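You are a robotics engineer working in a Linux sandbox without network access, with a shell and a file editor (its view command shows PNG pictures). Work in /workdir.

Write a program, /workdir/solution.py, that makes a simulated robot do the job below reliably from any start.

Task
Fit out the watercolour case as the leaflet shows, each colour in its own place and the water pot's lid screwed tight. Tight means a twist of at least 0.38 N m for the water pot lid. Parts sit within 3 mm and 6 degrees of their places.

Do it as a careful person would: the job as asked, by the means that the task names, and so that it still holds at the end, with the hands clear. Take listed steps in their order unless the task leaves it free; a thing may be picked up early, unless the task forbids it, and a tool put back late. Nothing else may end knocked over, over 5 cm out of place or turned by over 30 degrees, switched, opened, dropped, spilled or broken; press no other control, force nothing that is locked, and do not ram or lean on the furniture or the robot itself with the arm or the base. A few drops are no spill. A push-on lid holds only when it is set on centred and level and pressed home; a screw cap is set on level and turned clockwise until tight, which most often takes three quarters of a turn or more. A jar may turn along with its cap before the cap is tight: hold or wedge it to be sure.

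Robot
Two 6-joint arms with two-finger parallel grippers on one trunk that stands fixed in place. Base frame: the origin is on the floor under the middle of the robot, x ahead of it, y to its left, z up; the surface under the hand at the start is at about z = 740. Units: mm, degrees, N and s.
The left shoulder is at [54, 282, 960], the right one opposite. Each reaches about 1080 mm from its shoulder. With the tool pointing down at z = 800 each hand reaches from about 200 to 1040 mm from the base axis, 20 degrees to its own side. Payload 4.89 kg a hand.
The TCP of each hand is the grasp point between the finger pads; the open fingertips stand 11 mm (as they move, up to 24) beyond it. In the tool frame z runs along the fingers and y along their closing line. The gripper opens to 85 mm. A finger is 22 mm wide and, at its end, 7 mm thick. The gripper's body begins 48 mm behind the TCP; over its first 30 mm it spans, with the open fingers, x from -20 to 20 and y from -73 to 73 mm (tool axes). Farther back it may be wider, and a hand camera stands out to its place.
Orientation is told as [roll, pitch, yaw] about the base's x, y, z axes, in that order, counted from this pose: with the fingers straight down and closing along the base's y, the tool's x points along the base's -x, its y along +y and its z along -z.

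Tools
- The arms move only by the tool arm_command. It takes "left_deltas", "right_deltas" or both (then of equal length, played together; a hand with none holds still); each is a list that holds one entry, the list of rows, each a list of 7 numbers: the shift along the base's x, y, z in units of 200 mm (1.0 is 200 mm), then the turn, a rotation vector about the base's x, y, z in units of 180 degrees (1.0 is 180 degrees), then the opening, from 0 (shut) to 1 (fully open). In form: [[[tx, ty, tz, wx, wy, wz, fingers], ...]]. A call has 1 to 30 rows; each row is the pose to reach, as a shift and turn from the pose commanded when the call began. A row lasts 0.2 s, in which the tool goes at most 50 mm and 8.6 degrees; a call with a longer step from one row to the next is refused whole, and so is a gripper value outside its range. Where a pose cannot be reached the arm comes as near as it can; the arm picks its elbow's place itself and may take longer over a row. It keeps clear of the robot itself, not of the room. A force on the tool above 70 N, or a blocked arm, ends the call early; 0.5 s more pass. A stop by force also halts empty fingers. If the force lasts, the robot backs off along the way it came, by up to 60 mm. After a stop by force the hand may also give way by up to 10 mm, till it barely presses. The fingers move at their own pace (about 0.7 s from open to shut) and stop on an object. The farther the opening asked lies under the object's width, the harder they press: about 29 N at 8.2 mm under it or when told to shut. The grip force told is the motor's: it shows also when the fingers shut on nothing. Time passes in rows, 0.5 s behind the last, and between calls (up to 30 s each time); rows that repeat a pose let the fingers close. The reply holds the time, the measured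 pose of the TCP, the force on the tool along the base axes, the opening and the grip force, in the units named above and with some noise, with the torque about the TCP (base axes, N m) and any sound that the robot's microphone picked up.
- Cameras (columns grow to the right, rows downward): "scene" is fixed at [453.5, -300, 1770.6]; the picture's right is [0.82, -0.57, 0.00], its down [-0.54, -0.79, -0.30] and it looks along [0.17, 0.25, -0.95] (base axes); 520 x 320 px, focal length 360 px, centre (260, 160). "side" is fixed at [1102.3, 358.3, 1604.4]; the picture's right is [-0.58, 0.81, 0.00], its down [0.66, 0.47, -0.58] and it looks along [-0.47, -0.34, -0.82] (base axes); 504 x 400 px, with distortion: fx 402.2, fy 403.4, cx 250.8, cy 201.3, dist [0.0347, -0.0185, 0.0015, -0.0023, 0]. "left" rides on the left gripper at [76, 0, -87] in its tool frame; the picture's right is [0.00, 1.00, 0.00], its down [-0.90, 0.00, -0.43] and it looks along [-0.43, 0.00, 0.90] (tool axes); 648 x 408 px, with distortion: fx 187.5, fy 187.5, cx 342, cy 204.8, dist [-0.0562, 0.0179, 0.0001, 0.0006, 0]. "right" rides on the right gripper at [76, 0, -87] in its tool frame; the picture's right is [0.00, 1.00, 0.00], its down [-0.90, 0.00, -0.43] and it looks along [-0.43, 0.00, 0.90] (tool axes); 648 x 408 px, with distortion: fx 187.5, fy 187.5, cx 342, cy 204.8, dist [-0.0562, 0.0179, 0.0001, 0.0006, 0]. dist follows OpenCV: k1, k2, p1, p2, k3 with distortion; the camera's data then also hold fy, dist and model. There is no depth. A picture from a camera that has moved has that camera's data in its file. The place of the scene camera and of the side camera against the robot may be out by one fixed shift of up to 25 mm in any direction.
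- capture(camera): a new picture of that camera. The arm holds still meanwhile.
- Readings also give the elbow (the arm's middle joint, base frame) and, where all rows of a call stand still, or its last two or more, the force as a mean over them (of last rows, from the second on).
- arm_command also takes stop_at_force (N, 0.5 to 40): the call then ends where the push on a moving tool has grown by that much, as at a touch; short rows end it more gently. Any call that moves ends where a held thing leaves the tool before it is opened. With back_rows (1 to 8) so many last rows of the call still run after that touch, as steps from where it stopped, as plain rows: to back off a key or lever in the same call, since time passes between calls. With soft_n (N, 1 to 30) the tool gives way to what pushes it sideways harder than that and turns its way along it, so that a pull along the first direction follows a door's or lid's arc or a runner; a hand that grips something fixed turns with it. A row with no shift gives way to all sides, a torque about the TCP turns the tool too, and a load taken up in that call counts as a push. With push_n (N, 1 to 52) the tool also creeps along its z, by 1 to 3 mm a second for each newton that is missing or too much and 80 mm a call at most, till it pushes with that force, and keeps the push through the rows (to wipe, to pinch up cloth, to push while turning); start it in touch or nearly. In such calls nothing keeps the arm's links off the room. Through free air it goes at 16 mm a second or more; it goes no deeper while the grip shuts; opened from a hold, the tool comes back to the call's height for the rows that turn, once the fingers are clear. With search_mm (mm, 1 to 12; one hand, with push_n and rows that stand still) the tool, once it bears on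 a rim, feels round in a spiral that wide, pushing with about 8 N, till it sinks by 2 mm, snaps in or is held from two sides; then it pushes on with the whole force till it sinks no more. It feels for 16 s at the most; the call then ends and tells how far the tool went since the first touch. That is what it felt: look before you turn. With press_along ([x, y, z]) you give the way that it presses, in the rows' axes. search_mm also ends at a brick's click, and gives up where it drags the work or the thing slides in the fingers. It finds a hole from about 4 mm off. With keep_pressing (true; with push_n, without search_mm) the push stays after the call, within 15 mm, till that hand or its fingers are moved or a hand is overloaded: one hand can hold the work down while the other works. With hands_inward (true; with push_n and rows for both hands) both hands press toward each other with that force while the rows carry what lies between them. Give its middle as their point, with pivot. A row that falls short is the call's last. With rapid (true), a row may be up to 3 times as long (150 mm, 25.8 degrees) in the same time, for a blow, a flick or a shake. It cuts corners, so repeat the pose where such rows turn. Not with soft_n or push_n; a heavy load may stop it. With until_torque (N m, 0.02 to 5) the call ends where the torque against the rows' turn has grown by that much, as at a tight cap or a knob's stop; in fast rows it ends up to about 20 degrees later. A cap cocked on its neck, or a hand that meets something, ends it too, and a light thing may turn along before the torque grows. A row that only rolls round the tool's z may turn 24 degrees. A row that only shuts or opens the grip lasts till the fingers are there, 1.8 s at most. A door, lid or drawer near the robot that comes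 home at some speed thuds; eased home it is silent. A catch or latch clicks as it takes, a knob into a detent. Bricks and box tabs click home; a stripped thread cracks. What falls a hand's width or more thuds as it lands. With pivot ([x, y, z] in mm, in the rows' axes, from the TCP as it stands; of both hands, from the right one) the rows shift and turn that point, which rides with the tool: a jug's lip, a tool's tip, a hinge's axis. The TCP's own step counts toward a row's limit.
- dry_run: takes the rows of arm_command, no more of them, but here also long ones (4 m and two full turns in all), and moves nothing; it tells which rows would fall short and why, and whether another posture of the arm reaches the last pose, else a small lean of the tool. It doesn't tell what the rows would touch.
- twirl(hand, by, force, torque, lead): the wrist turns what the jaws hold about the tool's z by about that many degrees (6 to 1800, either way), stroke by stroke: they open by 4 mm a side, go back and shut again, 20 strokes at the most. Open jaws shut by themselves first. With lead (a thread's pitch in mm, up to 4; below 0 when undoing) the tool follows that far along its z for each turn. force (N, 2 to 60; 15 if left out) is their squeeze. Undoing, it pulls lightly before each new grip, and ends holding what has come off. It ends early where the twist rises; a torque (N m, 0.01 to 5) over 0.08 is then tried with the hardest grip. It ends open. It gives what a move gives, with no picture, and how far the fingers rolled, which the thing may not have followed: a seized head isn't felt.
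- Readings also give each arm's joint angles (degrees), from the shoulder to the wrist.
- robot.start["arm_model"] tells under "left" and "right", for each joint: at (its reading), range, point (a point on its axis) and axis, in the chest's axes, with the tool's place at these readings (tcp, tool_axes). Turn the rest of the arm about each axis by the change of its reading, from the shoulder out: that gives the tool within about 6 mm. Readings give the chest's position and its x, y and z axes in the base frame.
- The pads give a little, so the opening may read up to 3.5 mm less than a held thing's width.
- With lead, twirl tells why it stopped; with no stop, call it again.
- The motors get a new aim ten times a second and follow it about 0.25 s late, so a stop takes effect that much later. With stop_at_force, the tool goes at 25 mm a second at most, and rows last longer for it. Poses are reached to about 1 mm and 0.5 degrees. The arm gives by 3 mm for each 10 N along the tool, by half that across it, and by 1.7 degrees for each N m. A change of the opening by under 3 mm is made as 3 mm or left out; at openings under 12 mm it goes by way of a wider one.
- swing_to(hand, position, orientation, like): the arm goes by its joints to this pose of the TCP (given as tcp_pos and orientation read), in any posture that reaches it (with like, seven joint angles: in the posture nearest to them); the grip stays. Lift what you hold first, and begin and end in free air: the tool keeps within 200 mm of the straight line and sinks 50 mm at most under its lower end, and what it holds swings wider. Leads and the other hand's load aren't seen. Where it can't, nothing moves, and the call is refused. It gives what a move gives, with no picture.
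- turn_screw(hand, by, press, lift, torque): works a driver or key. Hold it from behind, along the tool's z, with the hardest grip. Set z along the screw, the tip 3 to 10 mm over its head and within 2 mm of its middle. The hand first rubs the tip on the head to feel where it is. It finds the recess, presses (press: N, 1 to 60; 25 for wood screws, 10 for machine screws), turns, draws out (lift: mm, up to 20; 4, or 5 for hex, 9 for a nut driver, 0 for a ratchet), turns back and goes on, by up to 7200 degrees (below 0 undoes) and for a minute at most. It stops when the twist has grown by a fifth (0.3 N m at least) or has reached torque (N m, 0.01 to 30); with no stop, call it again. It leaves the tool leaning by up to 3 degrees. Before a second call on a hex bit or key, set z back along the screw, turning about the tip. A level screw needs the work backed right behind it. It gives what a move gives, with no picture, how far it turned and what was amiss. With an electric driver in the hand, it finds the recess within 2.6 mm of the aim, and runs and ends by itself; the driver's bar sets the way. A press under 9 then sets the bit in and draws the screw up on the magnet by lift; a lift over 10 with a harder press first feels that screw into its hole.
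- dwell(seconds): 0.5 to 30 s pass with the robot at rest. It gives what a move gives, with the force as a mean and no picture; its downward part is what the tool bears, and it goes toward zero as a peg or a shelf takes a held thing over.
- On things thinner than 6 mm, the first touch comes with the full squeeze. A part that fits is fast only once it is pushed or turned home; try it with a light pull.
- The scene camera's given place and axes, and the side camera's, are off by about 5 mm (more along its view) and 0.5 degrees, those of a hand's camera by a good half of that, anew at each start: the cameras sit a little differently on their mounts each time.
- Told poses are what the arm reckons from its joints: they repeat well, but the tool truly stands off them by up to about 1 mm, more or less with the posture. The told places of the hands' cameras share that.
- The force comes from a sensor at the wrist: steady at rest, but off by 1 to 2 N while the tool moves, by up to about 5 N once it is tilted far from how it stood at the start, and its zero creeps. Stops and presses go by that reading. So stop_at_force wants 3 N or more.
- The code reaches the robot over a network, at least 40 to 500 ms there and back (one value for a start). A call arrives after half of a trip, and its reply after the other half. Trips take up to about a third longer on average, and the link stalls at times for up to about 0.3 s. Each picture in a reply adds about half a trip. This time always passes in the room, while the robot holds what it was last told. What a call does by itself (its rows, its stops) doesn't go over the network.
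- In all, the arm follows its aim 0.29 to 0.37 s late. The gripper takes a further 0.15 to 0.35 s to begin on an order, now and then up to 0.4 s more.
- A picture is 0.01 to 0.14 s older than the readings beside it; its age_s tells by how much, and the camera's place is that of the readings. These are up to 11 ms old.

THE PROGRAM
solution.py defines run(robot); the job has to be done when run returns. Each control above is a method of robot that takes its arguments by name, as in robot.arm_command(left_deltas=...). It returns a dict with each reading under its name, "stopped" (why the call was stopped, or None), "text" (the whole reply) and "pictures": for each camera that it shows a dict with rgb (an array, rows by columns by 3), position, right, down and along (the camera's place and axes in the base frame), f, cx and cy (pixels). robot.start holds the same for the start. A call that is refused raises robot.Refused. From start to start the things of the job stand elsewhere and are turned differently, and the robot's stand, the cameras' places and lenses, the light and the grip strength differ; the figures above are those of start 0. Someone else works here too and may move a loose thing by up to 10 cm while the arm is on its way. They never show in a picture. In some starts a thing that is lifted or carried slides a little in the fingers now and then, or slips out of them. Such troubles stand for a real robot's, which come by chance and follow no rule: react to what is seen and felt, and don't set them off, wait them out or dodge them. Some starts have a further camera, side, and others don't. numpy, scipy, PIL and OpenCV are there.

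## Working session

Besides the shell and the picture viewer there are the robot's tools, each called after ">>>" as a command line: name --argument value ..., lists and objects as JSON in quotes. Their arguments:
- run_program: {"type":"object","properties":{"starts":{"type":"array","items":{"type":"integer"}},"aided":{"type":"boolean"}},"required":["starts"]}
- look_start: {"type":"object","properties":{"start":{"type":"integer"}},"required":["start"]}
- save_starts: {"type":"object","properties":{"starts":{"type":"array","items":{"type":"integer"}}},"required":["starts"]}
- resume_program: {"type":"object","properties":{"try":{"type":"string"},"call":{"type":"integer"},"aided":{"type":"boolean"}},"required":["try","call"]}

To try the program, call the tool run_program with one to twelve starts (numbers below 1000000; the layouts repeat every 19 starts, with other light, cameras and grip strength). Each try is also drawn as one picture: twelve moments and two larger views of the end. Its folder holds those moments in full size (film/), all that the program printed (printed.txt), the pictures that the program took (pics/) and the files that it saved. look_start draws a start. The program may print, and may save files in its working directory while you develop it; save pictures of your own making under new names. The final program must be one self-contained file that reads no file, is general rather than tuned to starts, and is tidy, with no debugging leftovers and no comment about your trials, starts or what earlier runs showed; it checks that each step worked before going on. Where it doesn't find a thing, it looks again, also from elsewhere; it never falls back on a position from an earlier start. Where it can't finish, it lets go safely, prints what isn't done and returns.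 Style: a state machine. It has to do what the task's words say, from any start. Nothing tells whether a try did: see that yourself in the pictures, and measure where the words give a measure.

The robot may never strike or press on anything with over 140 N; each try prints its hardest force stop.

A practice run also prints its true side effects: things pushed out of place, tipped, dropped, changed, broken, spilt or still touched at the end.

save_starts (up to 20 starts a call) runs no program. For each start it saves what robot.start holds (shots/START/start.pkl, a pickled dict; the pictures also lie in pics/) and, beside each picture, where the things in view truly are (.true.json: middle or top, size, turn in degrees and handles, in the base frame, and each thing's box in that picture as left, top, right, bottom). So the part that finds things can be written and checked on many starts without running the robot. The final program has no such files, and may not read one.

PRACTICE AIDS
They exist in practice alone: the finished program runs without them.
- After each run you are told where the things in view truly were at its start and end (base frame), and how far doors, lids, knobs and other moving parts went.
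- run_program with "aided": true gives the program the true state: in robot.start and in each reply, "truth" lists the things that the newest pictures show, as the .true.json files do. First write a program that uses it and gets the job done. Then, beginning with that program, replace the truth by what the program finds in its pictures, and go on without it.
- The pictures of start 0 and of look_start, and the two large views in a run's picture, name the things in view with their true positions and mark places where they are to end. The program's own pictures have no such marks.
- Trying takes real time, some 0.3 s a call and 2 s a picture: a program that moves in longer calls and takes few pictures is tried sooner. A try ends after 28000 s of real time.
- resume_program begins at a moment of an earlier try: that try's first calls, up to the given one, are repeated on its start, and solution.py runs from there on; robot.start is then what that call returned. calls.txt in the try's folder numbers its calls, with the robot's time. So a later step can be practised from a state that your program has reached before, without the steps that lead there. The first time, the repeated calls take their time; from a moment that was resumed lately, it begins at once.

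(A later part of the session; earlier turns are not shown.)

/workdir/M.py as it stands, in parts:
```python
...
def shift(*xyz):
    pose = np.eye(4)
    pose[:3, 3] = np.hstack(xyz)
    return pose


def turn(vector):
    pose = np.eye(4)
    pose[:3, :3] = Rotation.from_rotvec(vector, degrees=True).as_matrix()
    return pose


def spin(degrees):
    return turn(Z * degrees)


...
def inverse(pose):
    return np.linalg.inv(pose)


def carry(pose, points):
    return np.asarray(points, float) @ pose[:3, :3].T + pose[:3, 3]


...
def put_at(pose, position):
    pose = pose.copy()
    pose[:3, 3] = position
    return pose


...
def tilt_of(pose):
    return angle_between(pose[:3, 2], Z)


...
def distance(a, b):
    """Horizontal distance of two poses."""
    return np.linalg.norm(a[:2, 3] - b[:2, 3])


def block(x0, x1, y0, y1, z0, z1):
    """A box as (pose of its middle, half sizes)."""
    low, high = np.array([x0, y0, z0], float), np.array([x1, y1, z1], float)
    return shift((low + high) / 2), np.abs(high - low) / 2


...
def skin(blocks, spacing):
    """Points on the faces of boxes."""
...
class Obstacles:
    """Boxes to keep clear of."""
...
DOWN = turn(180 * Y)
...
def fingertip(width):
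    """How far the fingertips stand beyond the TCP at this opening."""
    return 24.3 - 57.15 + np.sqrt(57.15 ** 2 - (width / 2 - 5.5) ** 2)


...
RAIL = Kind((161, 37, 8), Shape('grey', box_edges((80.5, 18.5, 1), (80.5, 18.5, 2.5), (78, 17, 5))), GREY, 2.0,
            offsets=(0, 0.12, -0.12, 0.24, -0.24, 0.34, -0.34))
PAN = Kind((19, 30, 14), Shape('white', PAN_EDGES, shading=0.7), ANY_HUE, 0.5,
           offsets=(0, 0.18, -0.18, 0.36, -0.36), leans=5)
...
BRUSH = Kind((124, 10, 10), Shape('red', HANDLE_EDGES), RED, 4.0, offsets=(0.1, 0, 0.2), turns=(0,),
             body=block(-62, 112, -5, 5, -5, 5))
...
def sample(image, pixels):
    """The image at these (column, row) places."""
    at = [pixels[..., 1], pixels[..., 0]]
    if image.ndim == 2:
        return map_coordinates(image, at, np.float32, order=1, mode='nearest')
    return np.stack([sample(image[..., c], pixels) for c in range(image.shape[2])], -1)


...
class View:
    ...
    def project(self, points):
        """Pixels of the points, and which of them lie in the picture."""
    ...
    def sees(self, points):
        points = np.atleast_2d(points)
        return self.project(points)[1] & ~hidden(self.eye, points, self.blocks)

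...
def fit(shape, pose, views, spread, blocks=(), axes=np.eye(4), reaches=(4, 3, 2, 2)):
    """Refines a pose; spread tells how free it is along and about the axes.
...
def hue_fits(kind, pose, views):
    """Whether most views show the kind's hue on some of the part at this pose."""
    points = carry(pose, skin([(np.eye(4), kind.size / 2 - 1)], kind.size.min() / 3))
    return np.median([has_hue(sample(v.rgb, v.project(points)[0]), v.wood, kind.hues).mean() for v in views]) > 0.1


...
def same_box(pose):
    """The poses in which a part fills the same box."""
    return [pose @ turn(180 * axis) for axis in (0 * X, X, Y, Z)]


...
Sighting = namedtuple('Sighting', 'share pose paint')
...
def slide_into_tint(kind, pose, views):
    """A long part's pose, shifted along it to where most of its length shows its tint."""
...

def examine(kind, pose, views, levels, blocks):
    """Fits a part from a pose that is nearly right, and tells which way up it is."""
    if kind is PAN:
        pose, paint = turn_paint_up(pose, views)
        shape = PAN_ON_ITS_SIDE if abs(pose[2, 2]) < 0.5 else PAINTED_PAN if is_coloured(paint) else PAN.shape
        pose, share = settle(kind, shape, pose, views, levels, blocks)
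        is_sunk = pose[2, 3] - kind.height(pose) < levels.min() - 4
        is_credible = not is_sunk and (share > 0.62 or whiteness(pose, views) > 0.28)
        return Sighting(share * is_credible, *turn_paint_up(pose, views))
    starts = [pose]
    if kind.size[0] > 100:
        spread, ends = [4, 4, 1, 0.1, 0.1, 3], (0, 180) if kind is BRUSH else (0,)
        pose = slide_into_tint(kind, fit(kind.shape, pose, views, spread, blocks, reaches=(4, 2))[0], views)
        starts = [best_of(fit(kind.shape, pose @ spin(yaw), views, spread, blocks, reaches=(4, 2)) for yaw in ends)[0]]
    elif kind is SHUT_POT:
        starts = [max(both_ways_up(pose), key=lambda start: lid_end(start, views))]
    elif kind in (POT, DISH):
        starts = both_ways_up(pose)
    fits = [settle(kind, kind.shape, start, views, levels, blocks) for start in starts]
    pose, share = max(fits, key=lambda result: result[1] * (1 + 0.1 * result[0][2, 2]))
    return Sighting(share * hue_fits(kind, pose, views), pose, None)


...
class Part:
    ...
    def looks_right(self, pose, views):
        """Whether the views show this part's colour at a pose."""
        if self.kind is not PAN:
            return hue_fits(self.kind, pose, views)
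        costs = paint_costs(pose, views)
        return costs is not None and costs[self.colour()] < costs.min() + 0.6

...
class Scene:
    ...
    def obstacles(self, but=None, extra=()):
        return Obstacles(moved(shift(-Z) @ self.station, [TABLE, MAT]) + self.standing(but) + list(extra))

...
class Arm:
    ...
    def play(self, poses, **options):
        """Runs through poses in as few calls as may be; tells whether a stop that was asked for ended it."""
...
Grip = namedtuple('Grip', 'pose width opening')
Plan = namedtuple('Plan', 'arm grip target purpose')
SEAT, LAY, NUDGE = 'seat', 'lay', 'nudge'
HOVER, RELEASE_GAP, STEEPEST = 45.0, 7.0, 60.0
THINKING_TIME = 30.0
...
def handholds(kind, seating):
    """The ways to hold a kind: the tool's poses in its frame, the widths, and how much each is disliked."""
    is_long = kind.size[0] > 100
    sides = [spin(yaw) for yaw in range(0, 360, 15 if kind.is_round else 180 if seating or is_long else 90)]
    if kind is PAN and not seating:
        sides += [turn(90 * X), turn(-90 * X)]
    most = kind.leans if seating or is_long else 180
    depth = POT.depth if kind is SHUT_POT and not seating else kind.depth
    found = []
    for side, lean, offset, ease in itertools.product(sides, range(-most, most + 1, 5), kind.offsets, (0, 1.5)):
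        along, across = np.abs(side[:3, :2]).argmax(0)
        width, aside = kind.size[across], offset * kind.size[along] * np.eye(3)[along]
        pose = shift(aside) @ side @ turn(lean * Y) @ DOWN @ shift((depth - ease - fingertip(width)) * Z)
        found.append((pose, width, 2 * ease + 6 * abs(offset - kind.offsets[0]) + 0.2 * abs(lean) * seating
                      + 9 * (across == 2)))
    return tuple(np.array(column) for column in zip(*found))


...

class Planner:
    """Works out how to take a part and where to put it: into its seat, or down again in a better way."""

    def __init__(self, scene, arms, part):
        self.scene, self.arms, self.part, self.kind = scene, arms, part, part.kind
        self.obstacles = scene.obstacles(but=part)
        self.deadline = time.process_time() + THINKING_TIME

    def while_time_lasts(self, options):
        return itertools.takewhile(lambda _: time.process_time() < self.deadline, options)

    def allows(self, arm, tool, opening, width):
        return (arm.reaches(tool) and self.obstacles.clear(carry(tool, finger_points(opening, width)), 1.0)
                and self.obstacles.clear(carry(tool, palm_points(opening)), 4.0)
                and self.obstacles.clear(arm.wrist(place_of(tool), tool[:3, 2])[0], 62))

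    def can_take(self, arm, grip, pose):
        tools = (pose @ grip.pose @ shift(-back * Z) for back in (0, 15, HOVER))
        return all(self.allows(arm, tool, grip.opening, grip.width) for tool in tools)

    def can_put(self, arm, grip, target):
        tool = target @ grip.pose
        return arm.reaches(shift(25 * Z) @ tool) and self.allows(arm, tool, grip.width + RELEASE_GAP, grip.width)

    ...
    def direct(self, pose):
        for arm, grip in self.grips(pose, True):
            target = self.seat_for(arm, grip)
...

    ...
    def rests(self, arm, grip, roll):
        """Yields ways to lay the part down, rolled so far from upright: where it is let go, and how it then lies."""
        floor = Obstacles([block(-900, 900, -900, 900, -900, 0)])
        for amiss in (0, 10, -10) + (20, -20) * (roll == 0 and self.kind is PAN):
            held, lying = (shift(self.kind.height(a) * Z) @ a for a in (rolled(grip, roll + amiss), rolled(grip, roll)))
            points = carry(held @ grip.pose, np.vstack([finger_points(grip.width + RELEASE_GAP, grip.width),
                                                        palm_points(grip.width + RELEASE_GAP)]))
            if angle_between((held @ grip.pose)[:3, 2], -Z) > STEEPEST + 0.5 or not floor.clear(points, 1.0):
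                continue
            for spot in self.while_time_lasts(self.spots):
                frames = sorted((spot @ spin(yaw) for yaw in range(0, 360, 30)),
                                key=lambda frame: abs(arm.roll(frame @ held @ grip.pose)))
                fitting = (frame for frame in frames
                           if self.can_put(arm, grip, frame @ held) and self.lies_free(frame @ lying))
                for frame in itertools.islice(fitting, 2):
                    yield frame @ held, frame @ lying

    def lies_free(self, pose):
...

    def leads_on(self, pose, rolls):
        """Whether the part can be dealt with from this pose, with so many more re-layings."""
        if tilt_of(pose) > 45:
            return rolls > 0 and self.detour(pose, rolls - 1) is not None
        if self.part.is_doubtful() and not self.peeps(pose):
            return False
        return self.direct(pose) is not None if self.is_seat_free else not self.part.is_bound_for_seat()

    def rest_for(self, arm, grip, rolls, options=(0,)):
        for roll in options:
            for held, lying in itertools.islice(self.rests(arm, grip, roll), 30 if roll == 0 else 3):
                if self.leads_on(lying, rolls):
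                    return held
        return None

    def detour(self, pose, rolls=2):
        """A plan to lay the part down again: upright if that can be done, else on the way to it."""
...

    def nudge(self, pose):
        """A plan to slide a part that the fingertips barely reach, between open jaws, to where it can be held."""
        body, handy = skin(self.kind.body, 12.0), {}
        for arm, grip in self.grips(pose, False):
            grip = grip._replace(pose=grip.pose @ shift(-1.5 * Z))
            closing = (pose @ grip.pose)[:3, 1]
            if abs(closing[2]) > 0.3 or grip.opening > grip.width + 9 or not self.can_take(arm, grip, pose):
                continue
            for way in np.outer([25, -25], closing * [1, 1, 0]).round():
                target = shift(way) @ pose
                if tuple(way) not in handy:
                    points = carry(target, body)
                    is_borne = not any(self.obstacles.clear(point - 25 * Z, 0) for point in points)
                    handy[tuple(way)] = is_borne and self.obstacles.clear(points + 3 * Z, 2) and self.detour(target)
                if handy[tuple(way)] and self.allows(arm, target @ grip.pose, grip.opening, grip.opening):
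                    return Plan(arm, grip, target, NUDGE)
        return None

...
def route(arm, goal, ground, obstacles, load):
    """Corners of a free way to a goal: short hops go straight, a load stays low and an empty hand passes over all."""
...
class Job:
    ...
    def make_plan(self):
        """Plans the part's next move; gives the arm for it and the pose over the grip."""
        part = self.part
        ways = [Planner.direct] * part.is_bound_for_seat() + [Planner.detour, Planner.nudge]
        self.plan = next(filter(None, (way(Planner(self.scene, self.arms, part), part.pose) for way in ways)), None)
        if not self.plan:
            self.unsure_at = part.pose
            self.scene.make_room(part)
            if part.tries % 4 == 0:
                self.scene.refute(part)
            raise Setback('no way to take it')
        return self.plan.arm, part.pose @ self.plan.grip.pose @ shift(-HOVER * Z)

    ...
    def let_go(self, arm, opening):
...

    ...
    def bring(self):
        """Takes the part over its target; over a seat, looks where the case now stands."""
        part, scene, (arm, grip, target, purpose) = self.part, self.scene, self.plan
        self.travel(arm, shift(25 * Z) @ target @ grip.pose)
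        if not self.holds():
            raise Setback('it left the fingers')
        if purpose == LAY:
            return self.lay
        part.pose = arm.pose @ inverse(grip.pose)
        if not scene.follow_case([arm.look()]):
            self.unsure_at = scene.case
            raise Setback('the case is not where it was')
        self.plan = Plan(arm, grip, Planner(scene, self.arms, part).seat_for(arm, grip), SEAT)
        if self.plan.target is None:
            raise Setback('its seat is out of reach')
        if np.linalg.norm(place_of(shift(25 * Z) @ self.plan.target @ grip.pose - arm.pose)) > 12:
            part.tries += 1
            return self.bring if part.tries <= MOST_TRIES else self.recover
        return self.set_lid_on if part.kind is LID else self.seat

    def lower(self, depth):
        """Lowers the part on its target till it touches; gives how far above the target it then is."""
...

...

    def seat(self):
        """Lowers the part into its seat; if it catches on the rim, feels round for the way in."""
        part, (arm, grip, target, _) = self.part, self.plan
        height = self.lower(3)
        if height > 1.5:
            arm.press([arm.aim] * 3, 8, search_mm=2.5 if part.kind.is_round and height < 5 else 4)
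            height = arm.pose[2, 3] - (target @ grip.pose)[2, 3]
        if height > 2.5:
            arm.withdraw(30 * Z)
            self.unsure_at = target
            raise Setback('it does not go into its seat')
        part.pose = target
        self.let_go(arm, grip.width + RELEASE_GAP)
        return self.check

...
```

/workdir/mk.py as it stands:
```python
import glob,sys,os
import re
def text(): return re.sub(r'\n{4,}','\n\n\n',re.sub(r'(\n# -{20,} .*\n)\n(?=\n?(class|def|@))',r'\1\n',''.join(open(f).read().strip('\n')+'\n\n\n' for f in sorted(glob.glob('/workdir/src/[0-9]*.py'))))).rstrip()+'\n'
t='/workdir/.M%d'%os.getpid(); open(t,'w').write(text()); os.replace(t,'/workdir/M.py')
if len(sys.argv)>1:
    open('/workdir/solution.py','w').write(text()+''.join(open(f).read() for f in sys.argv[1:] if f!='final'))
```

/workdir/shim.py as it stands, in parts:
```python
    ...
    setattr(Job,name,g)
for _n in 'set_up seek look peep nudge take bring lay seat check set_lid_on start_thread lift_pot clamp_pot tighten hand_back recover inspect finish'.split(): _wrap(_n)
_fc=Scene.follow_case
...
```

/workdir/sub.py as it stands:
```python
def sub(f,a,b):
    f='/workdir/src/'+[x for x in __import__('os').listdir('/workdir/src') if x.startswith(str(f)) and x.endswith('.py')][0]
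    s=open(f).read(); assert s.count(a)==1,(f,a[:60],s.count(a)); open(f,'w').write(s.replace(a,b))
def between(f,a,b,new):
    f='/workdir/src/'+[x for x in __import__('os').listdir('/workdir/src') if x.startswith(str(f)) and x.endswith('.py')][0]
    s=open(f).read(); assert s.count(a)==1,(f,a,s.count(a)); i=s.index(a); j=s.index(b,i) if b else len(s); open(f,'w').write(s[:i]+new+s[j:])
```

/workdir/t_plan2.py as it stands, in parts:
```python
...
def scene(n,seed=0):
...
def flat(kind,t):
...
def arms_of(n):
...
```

```bash
cd /workdir; export OMP_NUM_THREADS=1; cat > ed4.py <<'E'
from sub import *
sub(5,'''def examine(kind, pose, views, levels, blocks):
''','''def is_overturned(rail, views):
    """Whether the views show a rail's plain underside instead of its dividers."""
    points = carry(rail, [[x, y, 2] for x in range(-65, 65) for y in range(-8, 9, 4)])
    ripples = []
    for view in views:
        profile = np.log(sample(view.rgb, view.project(points)[0]).reshape(5, 26, -1).mean(2) + 10)
        ripple = np.abs(profile[:, 2:-2] - (profile[:, :-4] + profile[:, 4:]) / 2).max(1)
        ripples += list(ripple[view.sees(points).reshape(5, -1).all(1)])
    return bool(ripples) and np.median(ripples) < 0.06


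def examine(kind, pose, views, levels, blocks):
''')
sub(5,'''        pose = slide_into_tint(kind, fit(kind.shape, pose, views, spread, blocks, reaches=(4, 2))[0], views)
''','''        pose = fit(kind.shape, min(same_box(pose)[:2], key=tilt_of), views, spread, blocks, reaches=(4, 2))[0]
        pose = slide_into_tint(kind, pose, views)
''')
sub(5,'''    return Sighting(share * hue_fits(kind, pose, views), pose, None)
''','''    if kind is RAIL and is_overturned(pose, views):
        pose = pose @ turn(180 * X)
    return Sighting(share * hue_fits(kind, pose, views), pose, None)
''')
sub(6,'''        """Whether the views show this part's colour at a pose."""
        if self.kind is not PAN:
            return hue_fits(self.kind, pose, views)
''','''        """Whether the views show this part's colour and face at a pose."""
        if self.kind is not PAN:
            return hue_fits(self.kind, pose, views) and not (self.kind is RAIL and is_overturned(pose, views))
''')
sub(8,"SEAT, LAY, NUDGE = 'seat', 'lay', 'nudge'\n","SEAT, LAY, NUDGE, TOPPLE = 'seat', 'lay', 'nudge', 'topple'\n")
sub(8,"    most = kind.leans if seating or is_long else 180\n","    most = kind.leans if seating or kind is BRUSH else 180\n")
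sub(8,'''class Planner:
''','''# To turn a rail over, it is pinched near one end and stood on the edge of the other; all in the rail's frame.
PINCH, HINGE = np.array([-58.0, 0, -2]), np.array([80.5, 0, -4])
END_HOLD = turn(180 * X) @ shift(PINCH[0], 0, -2.5) @ turn(-43 * Y) @ DOWN @ shift(-11, 0, -fingertip(RAIL.size[1]))
UPENDED = shift(HINGE * X) @ turn(70 * Y) @ shift(-HINGE)


def swivel(tool):
    """The way of a tool that holds a rail upended, as the rail tips down about its hinge."""
    rail = put_at(tool @ inverse(END_HOLD), 0)
    return [shift(carry(rail @ turn(-angle * Y), PINCH - HINGE) - carry(rail, PINCH - HINGE)) @ tool
            for angle in range(2, 59, 2)]


class Planner:
''')
sub(8,'''        floor = Obstacles([block(-900, 900, -900, 900, -900, 0)])
''','''        if self.kind is RAIL and roll % 180:
            return
        floor = Obstacles([block(-900, 900, -900, 900, -900, 0)])
''')
sub(8,'''        if tilt_of(pose) > 45:
            return rolls''','''        if tilt_of(pose) > 45 and self.kind is RAIL:
            return self.topple(pose) is not None
        if tilt_of(pose) > 45:
            return rolls''')
sub(8,"30 if roll == 0 else 3)","30 if roll == 0 or self.kind is RAIL else 3)")
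sub(8,'''    def nudge(self, pose):
''','''    def topple(self, pose):
        """A plan to swing an overturned rail over by one end, and to ease it down on the other."""
        if self.kind is not RAIL or tilt_of(pose) < 135:
            return None
        for arm, end in itertools.product(sorted(self.arms, key=lambda a: distance(a.aim, pose)), (0, 180)):
            grip = Grip(spin(end) @ END_HOLD, RAIL.size[1], RAIL.size[1] + 14)
            spots = self.while_time_lasts(self.spots if self.can_take(arm, grip, pose) else ())
            for frame in (spot @ spin(yaw) for spot in spots for yaw in range(0, 360, 30)):
                target, way = frame @ UPENDED @ spin(end), swivel(frame @ UPENDED @ END_HOLD)[::-9]
                if self.can_put(arm, grip, target) and self.lies_free(frame @ shift(4 * Z)) \\
                        and all(self.allows(arm, tool, grip.opening, grip.width) for tool in way):
                    return Plan(arm, grip, target, TOPPLE)
        return None

    def nudge(self, pose):
''')
sub(9,"+ [Planner.detour, Planner.nudge]","+ [Planner.topple, Planner.detour, Planner.nudge]")
sub(9,'''        if purpose == LAY:
            return self.lay
''','''        if purpose != SEAT:
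            return self.lay if purpose == LAY else self.topple
''')
sub(9,'''    def seat(self):
''','''    def topple(self):
        """Stands the rail on its far end and lowers the other one, so that it swivels in the fingers."""
        arm, grip, target, _ = self.plan
        self.lower(8)
        arm.play(swivel(arm.aim), stop_at_force=15)
        self.part.pose = self.unsure_at = target @ grip.pose @ inverse(UPENDED @ END_HOLD) @ shift(4 * Z)
        self.let_go(arm, grip.opening)
        return self.choose

    def seat(self):
''')
E
python ed4.py; python mk.py; sed -i "s/peep nudge take/peep nudge topple take/" shim.py; awk 'length>120' M.py; cat > s68.py <<'E'
from t_plan2 import *
from rv import load
for n in range(1,19):
  o=''
  for k in (0,1):
    arms=arms_of(n); S=scene(n,1); p=S.parts[k]
    if k: S.parts[0].pose=S.seat(S.parts[0]); S.parts[0].seated=True
    p.pose=p.pose@turn(180*X); t0=time.time(); o+=' |'
    for i in range(4):
        pl=Planner(S,arms,p); plan=pl.direct(p.pose) or pl.topple(p.pose) or pl.detour(p.pose)
        if not plan: o+=' FAIL'; break
        a=plan.arm; o+=' %s:%s'%(a.name[0],plan.purpose); a.aim=shift(32*Z)@p.pose@plan.grip.pose; a.opening=27
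        try: w=route(a,shift(25*Z)@plan.target@plan.grip.pose,749,S.obstacles(but=p),carry(inverse(plan.grip.pose),skin(p.kind.body,12.)))
        except Setback as e: o+='(NOWAY)'
        if plan.purpose==SEAT: break
        p.pose=flat(p.kind,plan.target) if plan.purpose==LAY else plan.target@plan.grip.pose@inverse(UPENDED@END_HOLD)@shift(4*Z)
    o+=' %.1fs'%(time.time()-t0)
  print(n,o)
E
python s68.py
```

```text
            for held, lying in itertools.islice(self.rests(arm, grip, roll), 30 if roll == 0 or self.kind is RAIL else 3):
1  | r:topple r:seat 0.1s | r:topple r:seat 0.1s
2  | r:topple r:seat 0.1s | r:topple r:seat 0.1s
3  | r:lay l:seat(NOWAY) 1.0s | r:lay r:seat(NOWAY) 1.2s
4  | r:topple r:seat 0.1s | r:topple r:seat 0.1s
5  | r:topple r:seat 0.1s | r:topple r:seat 0.1s
6  | r:topple l:seat 0.2s | r:topple r:seat 0.1s
7  | r:topple r:seat 0.1s | r:topple r:seat 0.1s
8  | r:topple l:seat 0.1s | r:topple r:seat 0.1s
9  | r:lay r:seat(NOWAY) 1.1s | r:lay r:seat(NOWAY) 1.2s
10  | r:topple r:seat 0.1s | r:topple r:seat 0.1s
11  | r:topple r:seat 0.1s | r:topple r:seat 0.1s
12  | r:topple r:seat 0.1s | r:lay r:seat(NOWAY) 1.2s
13  | r:topple r:seat 0.2s | r:topple r:seat 0.1s
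14  | r:topple r:seat 0.1s | r:topple r:seat 0.1s
15  | r:lay r:seat(NOWAY) 1.3s | r:lay r:seat(NOWAY) 1.4s
16  | r:topple r:seat 0.1s | r:topple r:seat 0.1s
17  | r:topple r:seat 0.1s | r:topple r:seat 0.1s
18  | r:lay r:lay(NOWAY) l:lay FAIL 5.8s | r:topple r:seat 0.1s
```

```bash
cd /workdir && ls && wc -l src/* && diff -r src src_025 | head -300
```

```text
M.py
base.py
cache
cal.pkl
cal0.pkl
cam.py
casegeo.pkl
casegeo.py
casegeo2.pkl
casegeo2.py
col.pkl
collect.py
ctx.sh
dev.py
e1.py
e2.py
e3.py
e4.py
ed1.py
ed2.py
ed3.py
ed4.py
ends.py
ex1.py
ex2.py
fit0.py
grid.py
lg.sh
lidtest.py
log.txt
mk.py
mkscenes.py
mos.py
o1.txt
o2.txt
objgeo.py
pics
prof.pkl
ref.pkl
runs
rv.py
s1.py
s10.py
s11.py
s12.py
s13.py
s14.py
s15.py
s16.py
s17.py
s18.py
s19.py
s2.py
s20.py
s21.py
s22.py
s23.py
s24.py
s25.py
s26.py
s27.py
s28.py
s3.py
s30.py
s31.py
s32.py
s33.py
s34.py
s35.py
s36.py
s37.py
s38.py
s39.py
s4.py
s40.py
s41.py
s42.py
s43.py
s44.py
s45.py
s46.py
s47.py
s48.py
s49.py
s5.py
s50.py
s51.py
s52.py
s53.py
s54.py
s55.py
s56.py
s57.py
s58.py
s59.py
s6.py
s60.py
s61.py
s62.py
s63.py
s64.py
s65.py
s66.py
s67.py
s68.py
s7.py
s8.py
s9.py
shim.py
shots
show.py
solution.py
src
src_019
src_022
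src_023
src_024
src_025
st1.pkl
st2.pkl
start0
sub.py
t0.py
t_cal.py
t_pan.py
t_plan.py
t_plan2.py
t_stat.py
t_sur2.py
t_survey.py
tr.py
v
    16 src/1_head.py
   191 src/2_geom.py
   221 src/3_shapes.py
   252 src/4_vision.py
   229 src/5_recognise.py
   293 src/6_scene.py
   144 src/7_arm.py
   276 src/8_plan.py
   503 src/9_job.py
  2125 total
diff -r src/3_shapes.py src_025/3_shapes.py
167,170c167
< RIM_EDGES = box_edges((9.7, 15.2, 4.5), (9.7, 15.2, 6))
< CAKE = decal(rectangle(7.8, 13.3), 6.2, 3.0)
< PAINTED_PAN = Shape('white', PAN_EDGES, [CAKE], shading=0.7)
< WHITE_TOP, PAINTED_TOP = Shape('white', RIM_EDGES, shading=0.7), Shape('white', RIM_EDGES, [CAKE], shading=0.7)
---
> PAINTED_PAN = Shape('white', PAN_EDGES, [decal(rectangle(7.8, 13.3), 6.2, 3.0)], shading=0.7)
diff -r src/5_recognise.py src_025/5_recognise.py
167,177d166
< def is_overturned(rail, views):
<     """Whether the views show a rail's plain underside instead of its dividers."""
<     points = carry(rail, [[x, y, 2] for x in range(-65, 65) for y in range(-8, 9, 4)])
<     ripples = []
<     for view in views:
<         profile = np.log(sample(view.rgb, view.project(points)[0]).reshape(5, 26, -1).mean(2) + 10)
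<         ripple = np.abs(profile[:, 2:-2] - (profile[:, :-4] + profile[:, 4:]) / 2).max(1)
<         ripples += list(ripple[view.sees(points).reshape(5, -1).all(1)])
<     return bool(ripples) and np.median(ripples) < 0.06
< 
< 
190,191c179
<         pose = fit(kind.shape, min(same_box(pose)[:2], key=tilt_of), views, spread, blocks, reaches=(4, 2))[0]
<         pose = slide_into_tint(kind, pose, views)
---
>         pose = slide_into_tint(kind, fit(kind.shape, pose, views, spread, blocks, reaches=(4, 2))[0], views)
199,200d186
<     if kind is RAIL and is_overturned(pose, views):
<         pose = pose @ turn(180 * X)
diff -r src/6_scene.py src_025/6_scene.py
19,20c19,20
<     def seated_shape(self):
<         return self.kind.shape if self.kind is not PAN else PAINTED_TOP if self.colour() > 0 else WHITE_TOP
---
>     def shape(self):
>         return PAINTED_PAN if self.kind is PAN and self.colour() > 0 else self.kind.shape
56c56
<         """Whether the views show this part's colour and face at a pose."""
---
>         """Whether the views show this part's colour at a pose."""
58c58
<             return hue_fits(self.kind, pose, views) and not (self.kind is RAIL and is_overturned(pose, views))
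---
>             return hue_fits(self.kind, pose, views)
145c145
<         shape, blocks = part.seated_shape(), self.screens(part, place_of(seat))
---
>         shape, blocks = part.shape(), self.screens(part, place_of(seat))
151d150
<         rivals = [rival for rival in rivals if rival[0][2, 3] > seat[2, 3] - 2.5]
diff -r src/8_plan.py src_025/8_plan.py
7c7
< SEAT, LAY, NUDGE, TOPPLE = 'seat', 'lay', 'nudge', 'topple'
---
> SEAT, LAY, NUDGE = 'seat', 'lay', 'nudge'
19c19
<     most = kind.leans if seating or kind is BRUSH else 180
---
>     most = kind.leans if seating or is_long else 180
37,49d36
< # To turn a rail over, it is pinched near one end and stood on the edge of the other; all in the rail's frame.
< PINCH, HINGE = np.array([-58.0, 0, -2]), np.array([80.5, 0, -4])
< END_HOLD = turn(180 * X) @ shift(PINCH[0], 0, -2.5) @ turn(-43 * Y) @ DOWN @ shift(-11, 0, -fingertip(RAIL.size[1]))
< UPENDED = shift(HINGE * X) @ turn(70 * Y) @ shift(-HINGE)
< 
< 
< def swivel(tool):
<     """The way of a tool that holds a rail upended, as the rail tips down about its hinge."""
<     rail = put_at(tool @ inverse(END_HOLD), 0)
<     return [shift(carry(rail @ turn(-angle * Y), PINCH - HINGE) - carry(rail, PINCH - HINGE)) @ tool
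<             for angle in range(2, 59, 2)]
< 
< 
130,131d116
<         if self.kind is RAIL and roll % 180:
<             return
154,155d138
<         if tilt_of(pose) > 45 and self.kind is RAIL:
<             return self.topple(pose) is not None
164c147
<             for held, lying in itertools.islice(self.rests(arm, grip, roll), 30 if roll == 0 or self.kind is RAIL else 3):
---
>             for held, lying in itertools.islice(self.rests(arm, grip, roll), 30 if roll == 0 else 3):
179,192d161
<         return None
< 
<     def topple(self, pose):
<         """A plan to swing an overturned rail over by one end, and to ease it down on the other."""
<         if self.kind is not RAIL or tilt_of(pose) < 135:
<             return None
<         for arm, end in itertools.product(sorted(self.arms, key=lambda a: distance(a.aim, pose)), (0, 180)):
<             grip = Grip(spin(end) @ END_HOLD, RAIL.size[1], RAIL.size[1] + 14)
<             spots = self.while_time_lasts(self.spots if self.can_take(arm, grip, pose) else ())
<             for frame in (spot @ spin(yaw) for spot in spots for yaw in range(0, 360, 30)):
<                 target, way = frame @ UPENDED @ spin(end), swivel(frame @ UPENDED @ END_HOLD)[::-9]
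<                 if self.can_put(arm, grip, target) and self.lies_free(frame @ shift(4 * Z)) \
<                         and all(self.allows(arm, tool, grip.opening, grip.width) for tool in way):
<                     return Plan(arm, grip, target, TOPPLE)
diff -r src/9_job.py src_025/9_job.py
167c167
<         ways = [Planner.direct] * part.is_bound_for_seat() + [Planner.topple, Planner.detour, Planner.nudge]
---
>         ways = [Planner.direct] * part.is_bound_for_seat() + [Planner.detour, Planner.nudge]
287,288c287,288
<         if purpose != SEAT:
<             return self.lay if purpose == LAY else self.topple
---
>         if purpose == LAY:
>             return self.lay
315,323d314
<         return self.choose
< 
<     def topple(self):
<         """Stands the rail on its far end and lowers the other one, so that it swivels in the fingers."""
<         arm, grip, target, _ = self.plan
<         self.lower(8)
<         arm.play(swivel(arm.aim), stop_at_force=15)
<         self.part.pose = self.unsure_at = target @ grip.pose @ inverse(UPENDED @ END_HOLD) @ shift(4 * Z)
<         self.let_go(arm, grip.opening)
```

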